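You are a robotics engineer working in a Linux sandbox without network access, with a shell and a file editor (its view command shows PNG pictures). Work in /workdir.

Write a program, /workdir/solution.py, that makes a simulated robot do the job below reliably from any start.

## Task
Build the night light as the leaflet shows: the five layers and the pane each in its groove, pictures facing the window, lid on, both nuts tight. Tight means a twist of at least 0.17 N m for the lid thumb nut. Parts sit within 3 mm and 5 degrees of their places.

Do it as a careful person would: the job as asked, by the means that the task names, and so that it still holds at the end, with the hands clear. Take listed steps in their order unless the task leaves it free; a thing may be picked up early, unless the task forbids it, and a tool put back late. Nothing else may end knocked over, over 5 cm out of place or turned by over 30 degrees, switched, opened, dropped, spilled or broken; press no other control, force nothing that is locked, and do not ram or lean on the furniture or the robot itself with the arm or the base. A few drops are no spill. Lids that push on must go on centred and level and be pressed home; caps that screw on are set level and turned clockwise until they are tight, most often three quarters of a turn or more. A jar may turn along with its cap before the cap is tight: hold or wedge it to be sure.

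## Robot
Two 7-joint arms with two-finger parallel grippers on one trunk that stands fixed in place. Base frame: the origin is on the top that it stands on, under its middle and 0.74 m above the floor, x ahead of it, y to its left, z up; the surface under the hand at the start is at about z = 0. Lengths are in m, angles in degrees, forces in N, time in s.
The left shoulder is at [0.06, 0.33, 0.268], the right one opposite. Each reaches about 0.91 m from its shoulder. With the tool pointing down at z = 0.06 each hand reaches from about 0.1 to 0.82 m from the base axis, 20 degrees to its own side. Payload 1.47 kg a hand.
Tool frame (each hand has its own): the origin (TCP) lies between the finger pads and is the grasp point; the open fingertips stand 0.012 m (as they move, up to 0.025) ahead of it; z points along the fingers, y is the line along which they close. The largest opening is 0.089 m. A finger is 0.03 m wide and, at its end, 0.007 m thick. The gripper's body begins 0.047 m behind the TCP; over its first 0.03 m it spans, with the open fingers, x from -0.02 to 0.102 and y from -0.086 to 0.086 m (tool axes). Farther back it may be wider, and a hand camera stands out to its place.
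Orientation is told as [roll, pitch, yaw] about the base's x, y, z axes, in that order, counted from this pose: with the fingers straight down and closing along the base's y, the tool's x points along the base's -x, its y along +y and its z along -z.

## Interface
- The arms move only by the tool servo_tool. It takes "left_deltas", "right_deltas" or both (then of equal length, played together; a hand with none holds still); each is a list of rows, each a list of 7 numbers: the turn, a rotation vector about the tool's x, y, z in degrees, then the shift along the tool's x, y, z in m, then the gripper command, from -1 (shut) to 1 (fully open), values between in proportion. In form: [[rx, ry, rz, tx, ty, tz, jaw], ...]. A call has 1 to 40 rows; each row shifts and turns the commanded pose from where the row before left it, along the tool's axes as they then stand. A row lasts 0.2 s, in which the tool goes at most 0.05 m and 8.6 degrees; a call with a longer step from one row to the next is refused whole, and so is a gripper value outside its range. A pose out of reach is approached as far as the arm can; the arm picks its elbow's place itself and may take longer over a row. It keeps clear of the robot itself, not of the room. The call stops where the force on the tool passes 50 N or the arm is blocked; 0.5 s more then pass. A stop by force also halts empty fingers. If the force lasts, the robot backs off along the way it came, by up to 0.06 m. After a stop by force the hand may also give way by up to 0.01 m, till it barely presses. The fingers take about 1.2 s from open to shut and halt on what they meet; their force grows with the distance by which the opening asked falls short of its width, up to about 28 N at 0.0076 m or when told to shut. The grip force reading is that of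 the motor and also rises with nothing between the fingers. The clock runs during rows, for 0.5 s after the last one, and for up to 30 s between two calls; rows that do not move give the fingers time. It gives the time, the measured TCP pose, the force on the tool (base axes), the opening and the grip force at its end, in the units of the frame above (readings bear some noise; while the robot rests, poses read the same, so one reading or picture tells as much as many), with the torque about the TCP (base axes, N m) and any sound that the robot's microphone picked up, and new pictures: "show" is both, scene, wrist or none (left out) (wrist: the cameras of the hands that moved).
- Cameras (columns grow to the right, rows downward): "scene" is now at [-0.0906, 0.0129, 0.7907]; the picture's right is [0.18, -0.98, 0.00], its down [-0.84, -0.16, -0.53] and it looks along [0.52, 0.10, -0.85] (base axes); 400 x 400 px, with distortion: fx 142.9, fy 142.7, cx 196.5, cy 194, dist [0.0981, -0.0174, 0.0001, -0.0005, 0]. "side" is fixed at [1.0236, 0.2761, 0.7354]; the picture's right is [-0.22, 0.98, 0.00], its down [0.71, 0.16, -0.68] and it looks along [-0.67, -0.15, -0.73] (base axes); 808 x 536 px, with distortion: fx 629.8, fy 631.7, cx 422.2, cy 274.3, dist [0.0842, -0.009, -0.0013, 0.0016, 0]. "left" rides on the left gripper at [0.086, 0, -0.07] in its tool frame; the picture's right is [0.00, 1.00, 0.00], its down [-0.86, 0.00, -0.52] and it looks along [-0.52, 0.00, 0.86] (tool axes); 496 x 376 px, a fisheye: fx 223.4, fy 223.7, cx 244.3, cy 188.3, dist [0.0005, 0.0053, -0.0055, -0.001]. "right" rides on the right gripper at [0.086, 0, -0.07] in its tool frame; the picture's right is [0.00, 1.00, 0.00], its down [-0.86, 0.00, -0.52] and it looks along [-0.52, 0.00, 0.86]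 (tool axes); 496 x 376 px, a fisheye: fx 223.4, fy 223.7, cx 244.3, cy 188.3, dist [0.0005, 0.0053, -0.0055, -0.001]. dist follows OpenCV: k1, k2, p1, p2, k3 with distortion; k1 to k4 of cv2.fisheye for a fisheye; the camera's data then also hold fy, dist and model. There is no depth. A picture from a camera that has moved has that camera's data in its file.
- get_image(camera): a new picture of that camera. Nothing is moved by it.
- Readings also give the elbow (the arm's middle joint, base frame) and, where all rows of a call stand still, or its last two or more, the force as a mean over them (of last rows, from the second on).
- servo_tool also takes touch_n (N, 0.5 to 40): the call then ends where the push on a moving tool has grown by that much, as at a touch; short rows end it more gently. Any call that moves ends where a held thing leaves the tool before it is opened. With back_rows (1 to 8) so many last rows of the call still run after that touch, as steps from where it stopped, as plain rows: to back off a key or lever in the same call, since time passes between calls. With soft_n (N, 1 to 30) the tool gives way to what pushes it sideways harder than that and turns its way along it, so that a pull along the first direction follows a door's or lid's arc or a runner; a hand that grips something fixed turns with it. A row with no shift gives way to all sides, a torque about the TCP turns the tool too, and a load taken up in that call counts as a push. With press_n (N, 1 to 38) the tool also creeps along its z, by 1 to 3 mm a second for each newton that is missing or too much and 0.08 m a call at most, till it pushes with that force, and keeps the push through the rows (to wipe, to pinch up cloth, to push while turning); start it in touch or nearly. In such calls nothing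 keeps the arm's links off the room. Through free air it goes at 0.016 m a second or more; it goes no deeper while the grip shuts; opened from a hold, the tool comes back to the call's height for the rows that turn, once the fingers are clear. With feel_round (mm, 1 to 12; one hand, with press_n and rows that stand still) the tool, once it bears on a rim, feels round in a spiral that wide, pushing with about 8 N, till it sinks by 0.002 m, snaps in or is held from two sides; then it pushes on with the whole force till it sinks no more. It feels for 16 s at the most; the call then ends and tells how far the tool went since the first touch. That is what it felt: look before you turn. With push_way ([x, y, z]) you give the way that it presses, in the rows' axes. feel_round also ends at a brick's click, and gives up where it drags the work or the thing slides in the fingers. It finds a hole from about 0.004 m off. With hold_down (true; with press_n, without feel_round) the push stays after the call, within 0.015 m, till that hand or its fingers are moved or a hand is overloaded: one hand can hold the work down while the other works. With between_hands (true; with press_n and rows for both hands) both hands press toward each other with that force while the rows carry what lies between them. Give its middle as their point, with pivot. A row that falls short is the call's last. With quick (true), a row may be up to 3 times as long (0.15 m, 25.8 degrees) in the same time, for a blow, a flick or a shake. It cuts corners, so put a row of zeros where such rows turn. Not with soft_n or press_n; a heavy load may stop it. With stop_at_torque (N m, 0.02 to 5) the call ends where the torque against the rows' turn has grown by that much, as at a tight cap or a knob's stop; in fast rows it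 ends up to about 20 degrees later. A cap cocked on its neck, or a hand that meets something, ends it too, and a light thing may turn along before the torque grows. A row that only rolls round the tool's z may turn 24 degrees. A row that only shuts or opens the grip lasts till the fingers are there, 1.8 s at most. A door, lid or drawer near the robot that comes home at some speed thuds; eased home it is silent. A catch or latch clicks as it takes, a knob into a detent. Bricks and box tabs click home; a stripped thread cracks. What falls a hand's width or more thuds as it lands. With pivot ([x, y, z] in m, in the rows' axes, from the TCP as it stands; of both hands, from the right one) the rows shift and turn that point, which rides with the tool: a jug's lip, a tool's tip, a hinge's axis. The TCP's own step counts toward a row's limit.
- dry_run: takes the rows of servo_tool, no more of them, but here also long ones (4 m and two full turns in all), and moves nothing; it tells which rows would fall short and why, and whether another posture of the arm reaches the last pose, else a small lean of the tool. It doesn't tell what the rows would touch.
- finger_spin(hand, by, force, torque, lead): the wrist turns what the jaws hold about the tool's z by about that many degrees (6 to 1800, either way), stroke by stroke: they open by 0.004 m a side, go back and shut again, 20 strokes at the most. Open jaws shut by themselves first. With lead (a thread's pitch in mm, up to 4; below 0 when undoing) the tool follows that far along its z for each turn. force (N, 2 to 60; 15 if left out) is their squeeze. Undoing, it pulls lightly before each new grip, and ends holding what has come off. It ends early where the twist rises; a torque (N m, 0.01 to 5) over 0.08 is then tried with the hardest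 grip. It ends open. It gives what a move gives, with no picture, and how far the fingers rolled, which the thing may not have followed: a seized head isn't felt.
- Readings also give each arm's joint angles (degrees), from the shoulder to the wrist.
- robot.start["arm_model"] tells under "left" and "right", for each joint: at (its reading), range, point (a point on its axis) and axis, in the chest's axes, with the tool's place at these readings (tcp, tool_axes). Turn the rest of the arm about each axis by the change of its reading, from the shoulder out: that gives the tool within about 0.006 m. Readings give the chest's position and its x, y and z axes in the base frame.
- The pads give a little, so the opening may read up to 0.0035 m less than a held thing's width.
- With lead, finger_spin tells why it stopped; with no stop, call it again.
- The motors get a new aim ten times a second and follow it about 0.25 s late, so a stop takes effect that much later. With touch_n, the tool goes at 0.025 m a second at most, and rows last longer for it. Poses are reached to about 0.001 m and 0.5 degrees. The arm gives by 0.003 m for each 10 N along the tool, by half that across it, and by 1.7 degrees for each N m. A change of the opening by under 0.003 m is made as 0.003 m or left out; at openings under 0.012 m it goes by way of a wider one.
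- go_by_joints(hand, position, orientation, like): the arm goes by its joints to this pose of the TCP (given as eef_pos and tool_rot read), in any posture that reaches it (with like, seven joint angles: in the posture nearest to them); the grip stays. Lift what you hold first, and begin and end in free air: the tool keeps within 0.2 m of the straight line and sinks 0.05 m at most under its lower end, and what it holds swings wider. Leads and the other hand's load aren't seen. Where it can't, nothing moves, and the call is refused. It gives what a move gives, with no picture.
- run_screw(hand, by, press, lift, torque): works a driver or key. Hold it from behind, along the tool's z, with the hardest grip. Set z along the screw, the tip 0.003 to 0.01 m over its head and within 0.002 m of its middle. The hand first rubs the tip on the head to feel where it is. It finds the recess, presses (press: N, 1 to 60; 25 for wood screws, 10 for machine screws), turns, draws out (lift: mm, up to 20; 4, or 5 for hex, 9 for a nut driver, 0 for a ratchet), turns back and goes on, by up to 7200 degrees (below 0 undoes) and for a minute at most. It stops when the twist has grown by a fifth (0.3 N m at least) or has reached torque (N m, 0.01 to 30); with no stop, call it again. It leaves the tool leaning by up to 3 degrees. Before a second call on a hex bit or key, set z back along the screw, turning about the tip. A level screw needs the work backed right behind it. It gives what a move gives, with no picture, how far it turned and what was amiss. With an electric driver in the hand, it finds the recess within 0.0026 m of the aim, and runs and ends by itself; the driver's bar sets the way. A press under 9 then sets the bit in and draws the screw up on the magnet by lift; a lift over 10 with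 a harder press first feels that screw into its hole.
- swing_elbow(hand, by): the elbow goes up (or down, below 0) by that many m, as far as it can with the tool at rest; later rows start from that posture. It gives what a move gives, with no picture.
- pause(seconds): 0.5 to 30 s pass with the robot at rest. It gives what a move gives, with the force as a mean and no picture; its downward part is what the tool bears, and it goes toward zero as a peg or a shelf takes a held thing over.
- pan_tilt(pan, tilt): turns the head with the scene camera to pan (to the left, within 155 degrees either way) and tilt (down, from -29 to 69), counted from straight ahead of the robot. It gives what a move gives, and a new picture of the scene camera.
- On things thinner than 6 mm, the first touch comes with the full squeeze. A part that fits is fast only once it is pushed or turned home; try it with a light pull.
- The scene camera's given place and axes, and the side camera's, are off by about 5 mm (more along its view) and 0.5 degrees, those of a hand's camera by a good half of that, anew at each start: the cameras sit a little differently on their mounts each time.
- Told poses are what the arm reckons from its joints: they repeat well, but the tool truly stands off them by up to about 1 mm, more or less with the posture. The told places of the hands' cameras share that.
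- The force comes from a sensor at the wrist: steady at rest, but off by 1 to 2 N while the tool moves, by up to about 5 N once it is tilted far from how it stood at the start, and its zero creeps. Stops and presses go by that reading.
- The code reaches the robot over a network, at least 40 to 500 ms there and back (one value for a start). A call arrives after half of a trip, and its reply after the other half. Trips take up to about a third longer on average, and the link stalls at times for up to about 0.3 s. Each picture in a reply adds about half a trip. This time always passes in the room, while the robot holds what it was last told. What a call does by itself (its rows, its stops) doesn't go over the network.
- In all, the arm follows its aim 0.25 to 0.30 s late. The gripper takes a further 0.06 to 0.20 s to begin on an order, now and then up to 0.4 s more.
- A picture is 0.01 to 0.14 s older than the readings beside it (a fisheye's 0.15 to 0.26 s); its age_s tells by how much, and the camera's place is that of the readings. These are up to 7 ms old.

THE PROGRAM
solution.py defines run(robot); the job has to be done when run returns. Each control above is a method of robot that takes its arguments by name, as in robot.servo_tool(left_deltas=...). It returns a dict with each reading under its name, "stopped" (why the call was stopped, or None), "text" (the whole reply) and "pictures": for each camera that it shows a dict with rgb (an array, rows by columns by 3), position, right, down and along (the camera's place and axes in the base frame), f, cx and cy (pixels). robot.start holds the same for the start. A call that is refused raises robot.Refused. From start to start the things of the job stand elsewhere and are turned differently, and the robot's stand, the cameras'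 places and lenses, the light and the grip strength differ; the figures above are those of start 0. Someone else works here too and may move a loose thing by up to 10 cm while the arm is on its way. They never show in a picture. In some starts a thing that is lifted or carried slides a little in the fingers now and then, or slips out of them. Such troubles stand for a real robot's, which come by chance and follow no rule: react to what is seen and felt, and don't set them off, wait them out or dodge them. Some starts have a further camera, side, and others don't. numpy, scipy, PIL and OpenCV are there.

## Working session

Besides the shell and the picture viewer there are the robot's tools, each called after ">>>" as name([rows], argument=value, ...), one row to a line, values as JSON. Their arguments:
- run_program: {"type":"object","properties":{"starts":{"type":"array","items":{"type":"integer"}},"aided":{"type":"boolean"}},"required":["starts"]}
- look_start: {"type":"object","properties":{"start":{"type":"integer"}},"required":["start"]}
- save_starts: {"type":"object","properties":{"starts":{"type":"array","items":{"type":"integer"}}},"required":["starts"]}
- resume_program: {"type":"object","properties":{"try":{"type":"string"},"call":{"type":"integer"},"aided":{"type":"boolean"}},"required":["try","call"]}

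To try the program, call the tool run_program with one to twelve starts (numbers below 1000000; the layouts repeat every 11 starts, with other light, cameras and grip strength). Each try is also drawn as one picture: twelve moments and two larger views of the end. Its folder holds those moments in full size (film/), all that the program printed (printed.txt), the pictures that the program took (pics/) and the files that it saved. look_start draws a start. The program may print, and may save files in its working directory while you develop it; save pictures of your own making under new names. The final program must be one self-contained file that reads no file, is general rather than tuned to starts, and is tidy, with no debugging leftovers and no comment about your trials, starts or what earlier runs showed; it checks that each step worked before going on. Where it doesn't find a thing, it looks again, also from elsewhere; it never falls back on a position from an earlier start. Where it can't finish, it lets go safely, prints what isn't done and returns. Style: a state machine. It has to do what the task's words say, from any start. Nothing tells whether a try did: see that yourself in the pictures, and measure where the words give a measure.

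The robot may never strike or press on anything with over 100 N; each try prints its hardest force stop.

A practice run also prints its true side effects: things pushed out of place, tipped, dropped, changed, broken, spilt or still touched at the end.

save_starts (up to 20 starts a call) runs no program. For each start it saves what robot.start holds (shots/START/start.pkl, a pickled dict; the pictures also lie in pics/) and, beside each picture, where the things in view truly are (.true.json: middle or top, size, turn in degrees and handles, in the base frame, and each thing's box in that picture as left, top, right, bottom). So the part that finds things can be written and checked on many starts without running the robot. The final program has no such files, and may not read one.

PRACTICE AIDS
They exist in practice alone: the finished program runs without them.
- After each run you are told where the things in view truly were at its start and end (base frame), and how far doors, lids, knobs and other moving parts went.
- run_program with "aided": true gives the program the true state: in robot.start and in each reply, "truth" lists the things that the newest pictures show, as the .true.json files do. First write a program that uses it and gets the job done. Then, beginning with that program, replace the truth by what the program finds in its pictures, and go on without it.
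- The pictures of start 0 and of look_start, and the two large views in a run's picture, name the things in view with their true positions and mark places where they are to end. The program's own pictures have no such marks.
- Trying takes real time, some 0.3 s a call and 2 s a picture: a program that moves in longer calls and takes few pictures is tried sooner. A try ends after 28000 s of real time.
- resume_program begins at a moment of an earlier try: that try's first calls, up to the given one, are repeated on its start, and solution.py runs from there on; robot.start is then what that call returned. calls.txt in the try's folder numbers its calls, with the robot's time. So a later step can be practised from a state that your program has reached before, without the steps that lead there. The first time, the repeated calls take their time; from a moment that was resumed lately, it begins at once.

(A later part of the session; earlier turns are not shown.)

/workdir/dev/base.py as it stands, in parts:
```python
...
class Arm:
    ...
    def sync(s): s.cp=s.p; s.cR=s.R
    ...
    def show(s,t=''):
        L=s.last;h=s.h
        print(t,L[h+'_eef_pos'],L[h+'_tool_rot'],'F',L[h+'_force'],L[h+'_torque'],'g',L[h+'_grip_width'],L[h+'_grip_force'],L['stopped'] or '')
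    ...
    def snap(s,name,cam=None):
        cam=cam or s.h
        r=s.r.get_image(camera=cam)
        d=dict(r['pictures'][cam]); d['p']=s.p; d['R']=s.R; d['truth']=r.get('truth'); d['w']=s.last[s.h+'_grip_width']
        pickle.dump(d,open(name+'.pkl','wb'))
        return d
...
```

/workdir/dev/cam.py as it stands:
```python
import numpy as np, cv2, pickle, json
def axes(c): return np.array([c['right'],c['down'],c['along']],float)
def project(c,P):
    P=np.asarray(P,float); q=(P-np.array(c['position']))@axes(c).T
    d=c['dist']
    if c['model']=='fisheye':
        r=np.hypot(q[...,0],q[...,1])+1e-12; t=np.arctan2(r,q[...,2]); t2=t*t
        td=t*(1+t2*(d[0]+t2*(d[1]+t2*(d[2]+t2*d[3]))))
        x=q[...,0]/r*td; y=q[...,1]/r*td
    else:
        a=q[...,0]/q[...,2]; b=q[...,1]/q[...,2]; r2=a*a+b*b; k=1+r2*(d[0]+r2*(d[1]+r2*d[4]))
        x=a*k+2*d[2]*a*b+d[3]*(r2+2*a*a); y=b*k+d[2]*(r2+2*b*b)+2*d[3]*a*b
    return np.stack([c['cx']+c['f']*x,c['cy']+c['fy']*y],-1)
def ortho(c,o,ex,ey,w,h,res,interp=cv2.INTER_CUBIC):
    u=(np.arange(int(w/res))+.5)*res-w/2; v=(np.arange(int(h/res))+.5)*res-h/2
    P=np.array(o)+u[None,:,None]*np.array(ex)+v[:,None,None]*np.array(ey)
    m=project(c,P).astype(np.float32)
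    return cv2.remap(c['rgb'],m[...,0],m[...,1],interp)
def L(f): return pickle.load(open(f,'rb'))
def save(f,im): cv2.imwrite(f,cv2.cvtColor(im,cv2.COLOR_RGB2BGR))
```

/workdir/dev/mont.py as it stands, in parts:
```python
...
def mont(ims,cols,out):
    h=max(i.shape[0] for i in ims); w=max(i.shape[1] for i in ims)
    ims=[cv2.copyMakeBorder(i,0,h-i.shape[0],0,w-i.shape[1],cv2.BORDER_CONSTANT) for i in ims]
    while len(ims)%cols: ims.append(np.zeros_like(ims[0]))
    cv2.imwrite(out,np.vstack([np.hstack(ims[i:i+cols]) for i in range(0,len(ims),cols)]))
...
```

```bash
cd /workdir && cat dev/ba.py && cat dev/mont.py && cat runs/011_start0/calls.txt && cat runs/011_start0/printed.txt | tail -60
```

```text
import sys; sys.path.insert(0,'dev')
from cam import *
from base import *
from scipy.optimize import least_squares
from scipy.ndimage import map_coordinates, gaussian_filter1d
np.set_printoptions(precision=3,suppress=True,linewidth=200)
def cam_of(v,m,fromtool=False):
    c=dict(v)
    A=axes(v); pos=np.array(v['position'])
    if fromtool:
        A=np.array([[0,1,0],[-.8555,0,-.5178],[-.5178,0,.8555]])@v['R'].T; pos=v['p']+v['R']@[0.087,-0.0002,-0.0698]
    u,_,w=np.linalg.svd(A); A=u@w
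    c['position']=pos+v['R']@m[:3]/1000
    A=A@(v['R']@Rot.from_rotvec(m[3:6],degrees=True).as_matrix().T@v['R'].T)
    c['right'],c['down'],c['along']=A
    return c
def model(g):
    H,xi,xo,hw,pitch=np.array(g[:5])/1000
    P=[];N=[];K=[]  # point, direction toward brighter, class
    for s in (-1,1):
        for y in np.linspace(-.05,.05,12): P.append([s*.088,y,H]);N.append([s,0,0]);K.append(0)
        for x in np.linspace(-.08,.08,20): P.append([x,s*.056,H]);N.append([0,s,0]);K.append(0)
        for k in range(-3,4):
            y=k*pitch
            for e in (-.0012,.0012):
                P.append([s*xo,y+e,H]);N.append([-s,0,0]);K.append(1)
                P.append([s*xi,y+e,H]);N.append([s,0,0]);K.append(2)
            for t in (-1,1):
                if abs(k)==3 and t*k>0: continue
                P.append([s*(xi+xo)/2,y+t*hw,H]);N.append([0,-t,0]);K.append(3)
    return np.array(P),np.array(N,float),np.array(K)
def world(P,pose):
    return P@Rot.from_euler('z',pose[2],degrees=True).as_matrix().T+[pose[0]/1000,pose[1]/1000,0]
def search(c,F,P,N,r):
    T=np.cross(N,[0,0,1]); u=project(c,P); t=project(c,P+T*1e-4)-u; t/=np.linalg.norm(t,axis=1)[:,None]
    n=np.stack([-t[:,1],t[:,0]],1); n*=np.sign(((project(c,P+N*1e-4)-u)*n).sum(1))[:,None]
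    s=np.arange(-r-1,r+1.01,.25)
    pr=0
    for k in (-1,0,1):
        q=u[:,None]+s[None,:,None]*n[:,None]+k*t[:,None]; pr=pr+map_coordinates(F,[q[...,1],q[...,0]],order=3,mode='constant')/3
    g=gaussian_filter1d(pr,2,axis=1,order=1,mode='nearest')*4
    j=np.argmax(g[:,4:-4],1)+4; i=np.arange(len(u))
    a,b,cc=g[i,j-1],g[i,j],g[i,j+1]
    ok=(b>=a)&(b>=cc)&(b>4)&(u[:,1]>4)
    d=s[j]+.25*np.clip(.5*(a-cc)/(a-2*b+cc-1e-9),-1,1)
    return u+d[:,None]*n,n,ok
def run(V,x0,fromtool=False,pp=0.):
    x=x0.copy()
    for r in (4,3,2,1.5):
        obs=[]
        P,N,K=model(x[9:14])
        for v in V:
            c=cam_of(v,x[3:9],fromtool); F=v['rgb'][...,1].astype(float)
            obs.append(search(c,F,world(P,x[:3]),world(N,[0,0,x[2]]),r))
        def res(x,split=False):
            P,N,K=model(x[9:14]); W=world(P,x[:3]); out=[]
            for v,(q,n,ok) in zip(V,obs):
                c=cam_of(v,x[3:9],fromtool); c['cx']=v['cx']+x[18]; c['cy']=v['cy']+x[19]; c['f']=v['f']*(1+x[20]/100); c['fy']=v['fy']*(1+x[20]/100)
                out.append((((project(c,W)-q)*n).sum(1)+x[14:18][K])[ok])
            return out if split else np.concatenate(out+[x[14:18]*1,x[18:21]*(0.01 if pp else 100),x[3:6]*.01])
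        x=least_squares(res,x,loss='soft_l1',f_scale=.3).x
    print('case',x[:3],'mount',x[3:9],'geom',x[9:14],'bias',x[14:18],'intr',x[18:]); print([round(float(np.median(abs(r))*1.48),2) for r in res(x,True)])
    # per view free pose
    for v,(q,n,ok) in zip(V,obs):
        P,N,K=model(x[9:14]); c=cam_of(v,x[3:9],fromtool);c['cx']=v['cx']+x[18]; c['cy']=v['cy']+x[19]; c['f']=v['f']*(1+x[20]/100); c['fy']=v['fy']*(1+x[20]/100)
        f=lambda d:(((project(c,world(P,x[:3]+d[:3])+[0,0,d[3]/1000])-q)*n).sum(1)+x[14:18][K])[ok]
        r=least_squares(f,np.zeros(4),loss='soft_l1',f_scale=.3); print('  ',r.x,round(np.median(abs(r.fun))*1.48,2),ok.sum())
    return x
if __name__=='__main__':
    V=[L('runs/005_start0/cal%d.pkl'%i) for i in range(11)]
    x0=np.array([457,146,-3,0,0,0,0,0,0,108,68.5,74.5,3.7,15,0,0,0,0,0,0,0.])
    x=run(V,x0); run(V,x,True); run(V,x,False,1)
import sys,pickle,cv2,numpy as np
def load(f):
    if f.endswith('.pkl'): return cv2.cvtColor(pickle.load(open(f,'rb'))['rgb'],cv2.COLOR_RGB2BGR)
    return cv2.imread(f)
def mont(ims,cols,out):
    h=max(i.shape[0] for i in ims); w=max(i.shape[1] for i in ims)
    ims=[cv2.copyMakeBorder(i,0,h-i.shape[0],0,w-i.shape[1],cv2.BORDER_CONSTANT) for i in ims]
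    while len(ims)%cols: ims.append(np.zeros_like(ims[0]))
    cv2.imwrite(out,np.vstack([np.hstack(ims[i:i+cols]) for i in range(0,len(ims),cols)]))
if __name__=='__main__':
    out,scale,cols=sys.argv[1],float(sys.argv[2]),int(sys.argv[3])
    ims=[]
    for f in sys.argv[4:]:
        crop=None
        if ':' in f: f,c=f.split(':'); crop=list(map(int,c.split(',')))
        im=load(f)
        if crop: im=im[crop[1]:crop[3],crop[0]:crop[2]]
        im=cv2.resize(im,None,fx=scale,fy=scale,interpolation=cv2.INTER_CUBIC)
        cv2.putText(im,f.split('/')[-1],(4,14),0,0.5,(0,255,255),1)
        ims.append(im)
    mont(ims,cols,out)
1 3.0 s servo_tool
2 6.1 s servo_tool
3 8.1 s servo_tool
4 9.7 s servo_tool
5 11.3 s servo_tool
6 13.0 s servo_tool
7 15.1 s servo_tool
8 16.7 s servo_tool
9 18.2 s servo_tool
10 20.6 s servo_tool
11 21.9 s servo_tool
12 23.5 s servo_tool
13 25.1 s servo_tool
14 26.8 s servo_tool
15 28.4 s servo_tool
16 30.0 s servo_tool
17 31.6 s servo_tool
18 33.2 s servo_tool
19 36.1 s servo_tool
20 36.2 s get_image
21 37.4 s servo_tool
22 38.5 s servo_tool
23 39.5 s servo_tool
24 39.5 s get_image
25 41.8 s servo_tool
26 43.2 s servo_tool
27 44.9 s servo_tool
28 46.3 s servo_tool
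29 47.9 s servo_tool
30 49.5 s servo_tool
31 51.2 s servo_tool
32 52.8 s servo_tool
33 54.5 s servo_tool
34 56.1 s servo_tool
35 57.7 s servo_tool
36 59.3 s servo_tool
37 61.5 s servo_tool
38 63.1 s servo_tool
39 64.5 s servo_tool
40 65.9 s servo_tool
41 67.1 s servo_tool
42 69.1 s servo_tool
43 70.2 s servo_tool
44 70.2 s get_image
45 71.9 s servo_tool
46 73.5 s servo_tool
47 75.1 s servo_tool
48 75.2 s get_image
49 77.3 s servo_tool
50 77.4 s get_image
51 77.5 s get_image
settled 3 [ 0.28  0.09 -0.3   0.02  0.1   0.2 ] [0.1843, 0.0791, 0.0797] [0.0, -0.1, 168.2] F [-0.1, 0.7, 0.2] [-0.1, -0.02, 0.0] g 0.0599 0.1 
grip [0.1832, 0.0788, 0.0492] [0.1, 0.3, 167.8] F [-0.1, -0.3, -0.1] [0.03, -0.02, 0.0] g 0.034 28.0 
go [0.184 0.079 0.2  ] [  0   0 168] -> [0.1834, 0.0792, 0.2003] [0.0, 0.2, 167.7] F [-0.1, -0.3, -1.3] [0.04, -0.02, 0.0] g 0.034 27.3 
go [0.4573 0.1458 0.2   ] [  0.    0.  177.4] -> [0.4575, 0.1454, 0.2009] [-0.1, 0.1, 176.9] F [-0.4, -0.1, -1.3] [0.02, -0.05, 0.0] g 0.034 27.9 
settled 7 [ 0.08  0.18 -0.1   0.2   0.09  0.05] [0.4579, 0.1455, 0.1699] [-0.2, -0.1, 177.4] F [0.1, 0.2, -1.4] [-0.03, 0.01, 0.01] g 0.034 27.9 
go [0.4578 0.1453 0.135 ] [  0.    0.  177.4] -> [0.4582, 0.1449, 0.1451] [0.0, 0.2, 177.3] F [-0.2, 0.8, 1.9] [-0.01, 0.33, 0.0] g 0.034 28.3 stopped in row 11 (left hand): the force on the tool changed by as much as was asked; the commanded pose now lies on the row's line, as far along as the tool got
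grip [0.4582, 0.1449, 0.1451] [0.0, 0.2, 177.3] F [0.6, 0.8, 0.1] [-0.11, 0.09, 0.01] g 0.0504 0.1 
go [0.4573 0.1458 0.22  ] [  0.    0.  177.4] -> [0.4573, 0.1467, 0.2202] [0.2, -0.2, 177.9] F [0.0, 0.6, -0.7] [-0.08, 0.0, 0.0] g 0.0504 0.1 
go [0.55 0.4  0.3 ] [  0   0 180] -> [0.5494, 0.4009, 0.2998] [0.0, -0.1, 180.0] F [0.4, 0.6, 0.1] [-0.08, 0.06, 0.0] g 0.0504 0.0 
[2.2, 3.1, -10.8, 101.5, 0.6, 75.6, -8.7] [0.1279, 0.3368, 0.558]
settled 7 [-0.28  0.52 -0.4  -0.    0.2  -0.  ] [0.1677, 0.1955, 0.0696] [0.0, 0.2, 0.0] F [-0.3, 0.0, 0.0] [-0.01, -0.04, 0.0] g 0.05 0.0 
grip [0.1675, 0.195, 0.032] [0.1, -0.2, 0.0] F [-0.4, 0.2, 0.1] [-0.04, -0.06, 0.01] g 0.0239 27.5 
SHORT [0.1675 0.1944 0.1375] [0.168 0.195 0.2  ]  [37.7, 24.5, 45.6, 108.9, -21.4, 55.2, -86.9] [0.1602, -0.206, 0.5189] ['right hand out of reach, approached as far as the arm can', "right joints allow a turn about the tool's z of"]
go [0.168 0.195 0.2  ] [0 0 0] -> [0.1675, 0.1944, 0.1375] [0.1, -0.2, 0.0] F [-0.3, 0.3, -0.4] [-0.06, -0.05, 0.0] g 0.0239 27.6 
go [0.26 0.15 0.1 ] [0 0 0] -> [0.2605, 0.1498, 0.0995] [0.1, 0.0, -0.1] F [-0.4, 0.2, -0.3] [-0.04, -0.05, 0.01] g 0.0239 27.6 
go [0.26 0.15 0.22] [0 0 0] -> [0.2612, 0.15, 0.2198] [0.1, 0.0, -0.2] F [-0.1, 0.0, 0.2] [-0.03, -0.05, 0.01] g 0.0239 28.1 
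go [0.5   0.146 0.22 ] [0 0 0] -> [0.5005, 0.1464, 0.2192] [0.1, 0.0, 0.0] F [-0.1, -0.1, 0.1] [0.01, -0.01, -0.01] g 0.0239 27.7 
settled 2 [-0.2  -0.01 -0.1  -0.2   0.   -0.1 ] [0.5385, 0.142, 0.1649] [-0.2, 0.0, -0.1] F [-0.3, 0.1, -0.3] [-0.02, -0.03, 0.01] g 0.0239 28.1 
go [0.5387 0.142  0.13  ] [0 0 0] -> [0.5385, 0.1423, 0.1553] [-0.2, 0.0, -0.1] F [-0.5, 0.1, 0.7] [-0.03, -0.01, 0.0] g 0.0232 27.3 stopped in row 7 (right hand): the force on the tool changed by as much as was asked; the commanded pose now lies on the row's line, as far along as the tool got
```

```bash
cd /workdir && python dev/mont.py v1.png 1.3 2 runs/011_start0/studs.pkl runs/011_start0/stud_a.pkl runs/011_start0/stud_b.pkl runs/011_start0/stud_b_side.pkl:200,100,696,476 && cat shots/0/pics/*side*.true.json | head -120; ls shots/0 shots/0/pics
```

```text
{"time_s": 0.0, "things": [{"name": "night light case", "centre": [0.457, 0.146, 0.066], "size": [0.176, 0.112, 0.132], "yaw": 177.0, "tilt": 0, "foot_top_z": [0.0, 0.132], "box": [361, 223, 474, 381]}, {"name": "sky layer", "centre": [0.67, 0.134, 0.054], "size": [0.146, 0.003, 0.099], "yaw": -180.0, "tilt": 0, "foot_top_z": [0.004, 0.103], "box": [350, 359, 390, 507]}, {"name": "mountain layer", "centre": [0.67, 0.02, 0.054], "size": [0.146, 0.003, 0.099], "yaw": -180.0, "tilt": 0, "foot_top_z": [0.004, 0.103], "box": [250, 343, 309, 487]}, {"name": "forest layer", "centre": [0.67, 0.21, 0.054], "size": [0.146, 0.003, 0.099], "yaw": -180.0, "tilt": 0, "foot_top_z": [0.004, 0.103], "box": [420, 371, 449, 521]}, {"name": "cottage layer", "centre": [0.67, 0.058, 0.054], "size": [0.146, 0.003, 0.099], "yaw": -180.0, "tilt": 0, "foot_top_z": [0.004, 0.103], "box": [283, 348, 336, 494]}, {"name": "meadow layer", "centre": [0.67, 0.172, 0.054],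 "size": [0.146, 0.003, 0.099], "yaw": -180.0, "tilt": 0, "foot_top_z": [0.004, 0.103], "box": [385, 365, 418, 514]}, {"name": "night light pane", "centre": [0.67, 0.096, 0.054], "size": [0.146, 0.003, 0.099], "yaw": -180.0, "tilt": 0, "foot_top_z": [0.004, 0.103], "box": [316, 354, 363, 500]}, {"name": "lamp lid", "centre": [0.184, 0.079, 0.03], "size": [0.176, 0.112, 0.028], "yaw": 168.0, "tilt": 0, "foot_top_z": [0.016, 0.044], "box": [366, 156, 465, 230]}, {"name": "lid thumb nut", "centre": [0.246, 0.178, 0.013], "size": [0.025, 0.025, 0.013], "yaw": 78.0, "tilt": 0, "foot_top_z": [0.006, 0.019], "box": [458, 221, 474, 234]}, {"name": "lid thumb nut", "centre": [0.168, 0.195, 0.013], "size": [0.025, 0.025, 0.013], "yaw": 78.0, "tilt": 0, "foot_top_z": [0.006, 0.019], "box": [476, 194, 490, 206]}, {"name": "night light leaflet", "centre": [0.458, -0.155, 0.133], "size": [0.42, 0.193, 0.265], "yaw": 172.0, "tilt": 0, "foot_top_z": [0.0, 0.265], "box": [12, 60, 344, 429]}, {"name": "lamp lid board", "centre": [0.193, 0.123, 0.008], "size": [0.2, 0.21, 0.016], "yaw": 168.0, "tilt": 0, "foot_top_z": [0.0, 0.016], "box": [361, 175, 515, 264]}]}shots/0:
pics
start.pkl

shots/0/pics:
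000_left.json
000_left.png
000_left.true.json
000_right.json
000_right.png
000_right.true.json
000_scene.json
000_scene.png
000_scene.true.json
000_side.json
000_side.png
000_side.true.json
```

View /workdir/v1.png

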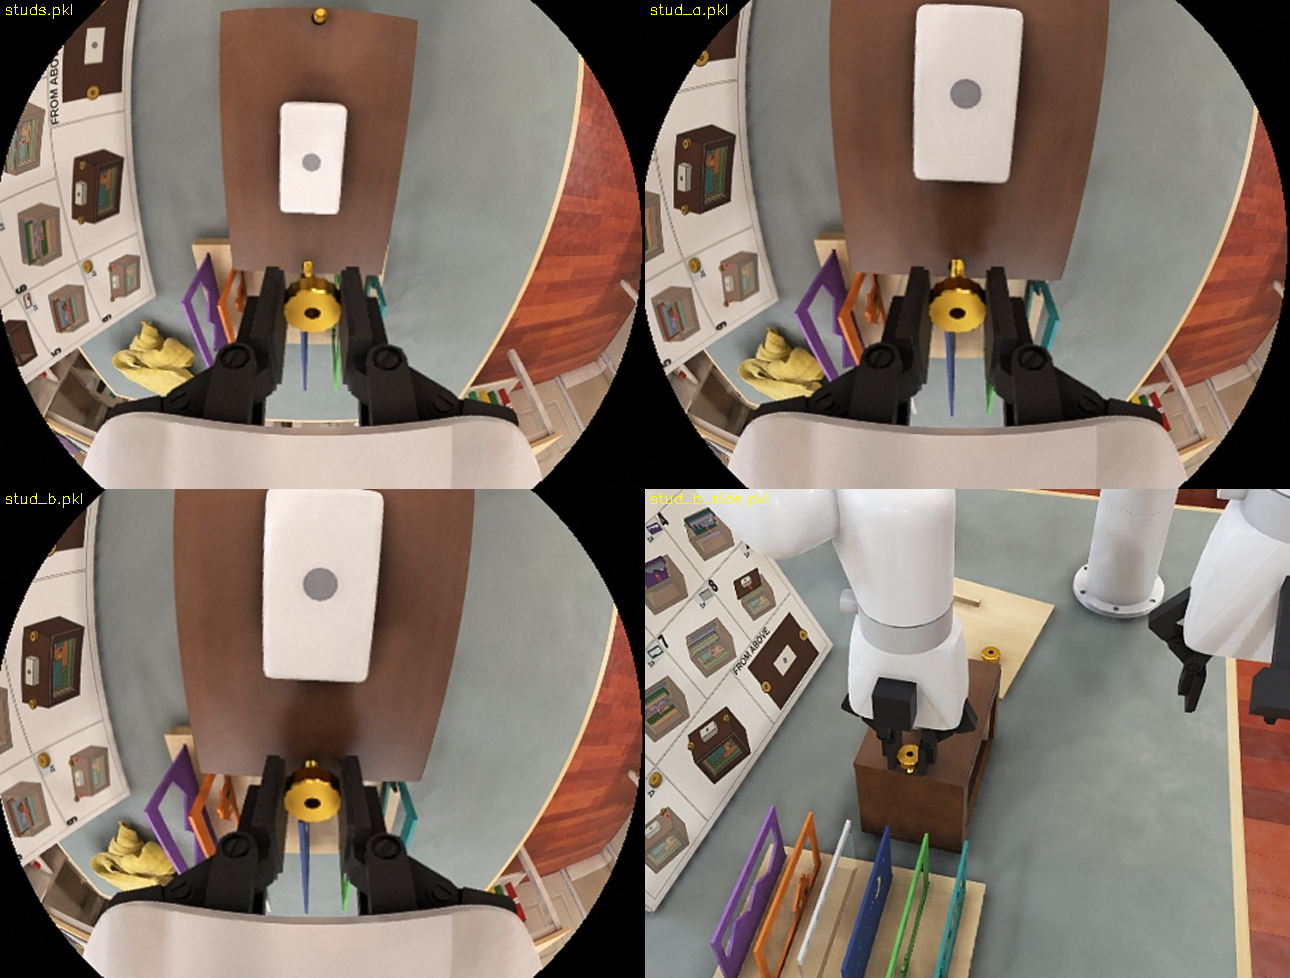

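```bash
cd /workdir && cat > dev/e10.py <<'EOF'
def tail(r): return r['text'].split('head pan')[1][20:]
def run(robot):
    print(list(robot.start))
    st=robot.start
    robot.start=robot.pause(seconds=0.5)
    b=Arm(robot,'right'); b.jaw=-1; b.show('begin')
    b.snap('s0','side')
    for i in range(3):
        b.last=robot.finger_spin(hand='right',by=720,force=15,torque=0.22,lead=1.0); b.sync()
        b.show('spin %d t=%.1f'%(i,b.last['time_s'])); print(tail(b.last)); print({k:v for k,v in b.last.items() if k not in robot.start})
        d=b.snap('s%d'%(i+1),'side'); print([(t['name'],t['centre'],t['yaw']) for t in d['truth'] if 'nut' in t['name'] or 'case' in t['name']])
        b.snap('w%d'%(i+1))
EOF
cat dev/base.py dev/e10.py > solution.py
```

```text
(no output)
```

>>> resume_program(try="011_start0", call=51, aided=true)

```text
start 0: the program ran to its end; ended at 206 s after 11 calls; force stops 0; side effects: none; picture: runs/012_start0/film.png
truly, at the start (base frame, m): night light case middle [0.457, 0.146, 0.066], turned 177.0 degrees; sky layer middle [0.67, 0.134, 0.054], turned -180.0 degrees; mountain layer middle [0.67, 0.02, 0.054], turned -180.0 degrees; forest layer middle [0.67, 0.21, 0.054], turned -180.0 degrees; cottage layer middle [0.67, 0.058, 0.054], turned -180.0 degrees; meadow layer middle [0.67, 0.172, 0.054], turned -180.0 degrees; night light pane middle [0.67, 0.096, 0.054], turned -180.0 degrees; lamp lid middle [0.184, 0.079, 0.03], turned 168.0 degrees; lid thumb nut middle [0.246, 0.178, 0.013], turned 78.0 degrees; lid thumb nut middle [0.168, 0.195, 0.013], turned 78.0 degrees; night light leaflet middle [0.458, -0.155, 0.133], turned 172.0 degrees; lamp lid board middle [0.193, 0.123, 0.008], turned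 168.0 degrees
truly, at the end (base frame, m): night light case middle [0.455, 0.148, 0.066], turned 176.0 degrees; sky layer middle [0.67, 0.134, 0.054], turned -180.0 degrees; mountain layer middle [0.67, 0.02, 0.054], turned -180.0 degrees; forest layer middle [0.67, 0.21, 0.054], turned -180.0 degrees; cottage layer middle [0.67, 0.058, 0.054], turned -180.0 degrees; meadow layer middle [0.67, 0.172, 0.054], turned -180.0 degrees; night light pane middle [0.67, 0.096, 0.054], turned -180.0 degrees; lamp lid middle [0.456, 0.147, 0.126], turned 176.0 degrees; lid thumb nut middle [0.246, 0.178, 0.013], turned 78.0 degrees; lid thumb nut middle [0.536, 0.142, 0.127], turned 110.0 degrees; layer rack middle [0.67, 0.115, 0.008], turned -180.0 degrees; night light leaflet middle [0.458, -0.155, 0.133], turned 172.0 degrees; lamp lid board middle [0.193, 0.123, 0.008], turned 168.0 degrees; yellow t-shirt middle [0.846, -0.152, 0.023], its own corners (two of the hem, then the upper outer ends) [[0.935, -0.133, 0.002], [0.865, -0.074, 0.015], [0.791, -0.065, 0.011], [0.881, -0.254, 0.001]], the middle of its top edge [0.739, -0.12, 0.014], 24% lying open
['stopped', 'text', 'time_s', 'left_eef_pos', 'left_tool_rot', 'left_force', 'left_torque', 'left_grip_width', 'left_grip_force', 'left_joint angles', 'left_elbow', 'right_eef_pos', 'right_tool_rot', 'right_force', 'right_torque', 'right_grip_width', 'right_grip_force', 'right_joint angles', 'right_elbow', 'chest position', 'chest axes', 'head pan, tilt', 'taken', 'truth', 'pictures', 'arm_model']
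begin [0.5385, 0.1426, 0.1552] [-0.2, 0.0, -0.1] F [-0.4, 0.1, 0.4] [-0.03, -0.02, 0.0] g 0.0232 28.0 
spin 0 t=120.4 [0.5376, 0.1422, 0.154] [0.1, 0.1, 179.6] F [-0.1, -0.1, 0.6] [0.01, -0.01, 0.01] g 0.0353 0.1 

fingers rolled: 720.0
strokes: 5
{'fingers rolled': 720.0, 'strokes': 5}
[('night light case', [0.457, 0.147, 0.066], 177.0), ('lid thumb nut', [0.246, 0.178, 0.013], 78.0), ('lid thumb nut', [0.538, 0.143, 0.129], 67.0)]
spin 1 t=171.3 [0.5392, 0.1413, 0.152] [0.0, -0.5, 179.7] F [0.0, 0.0, 0.7] [0.0, 0.01, 0.01] g 0.0353 0.0 

fingers rolled: 720.0
strokes: 6
{'fingers rolled': 720.0, 'strokes': 6}
[('night light case', [0.457, 0.147, 0.066], 177.0), ('lid thumb nut', [0.246, 0.178, 0.013], 78.0), ('lid thumb nut', [0.538, 0.142, 0.127], 67.0)]
spin 2 t=206.2 [0.5372, 0.1426, 0.1515] [-0.7, -0.4, -136.6] F [0.0, 0.4, 0.3] [-0.08, 0.01, 0.01] g 0.0356 0.1 the twist at the wrist rose to the torque asked for

fingers rolled: 302.0
strokes: 5
stopped: the twist at the wrist rose to the torque asked for
{'fingers rolled': 302.0, 'strokes': 5}
[('night light case', [0.455, 0.148, 0.066], 176.0), ('lid thumb nut', [0.246, 0.178, 0.013], 78.0), ('lid thumb nut', [0.536, 0.142, 0.127], 110.0)]
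```

```bash
cd /workdir && python - <<'EOF'
import cv2,numpy as np,sys
sys.path.insert(0,'dev')
from mont import mont
import os
ims=[]
for s in range(12):
    im=cv2.imread(f'shots/{s}/pics/000_left.png'); cv2.putText(im,str(s),(4,14),0,0.5,(0,255,255),1); ims.append(im)
mont(ims,4,'v1.png')
ims=[]
for s in range(12):
    im=cv2.imread(f'shots/{s}/pics/000_scene.png')[60:340,60:340]; im=cv2.resize(im,None,fx=1.7,fy=1.7,interpolation=cv2.INTER_CUBIC); cv2.putText(im,str(s),(4,14),0,0.5,(0,255,255),1); ims.append(im)
mont(ims,4,'v2.png')
EOF
```

```text
(no output)
```

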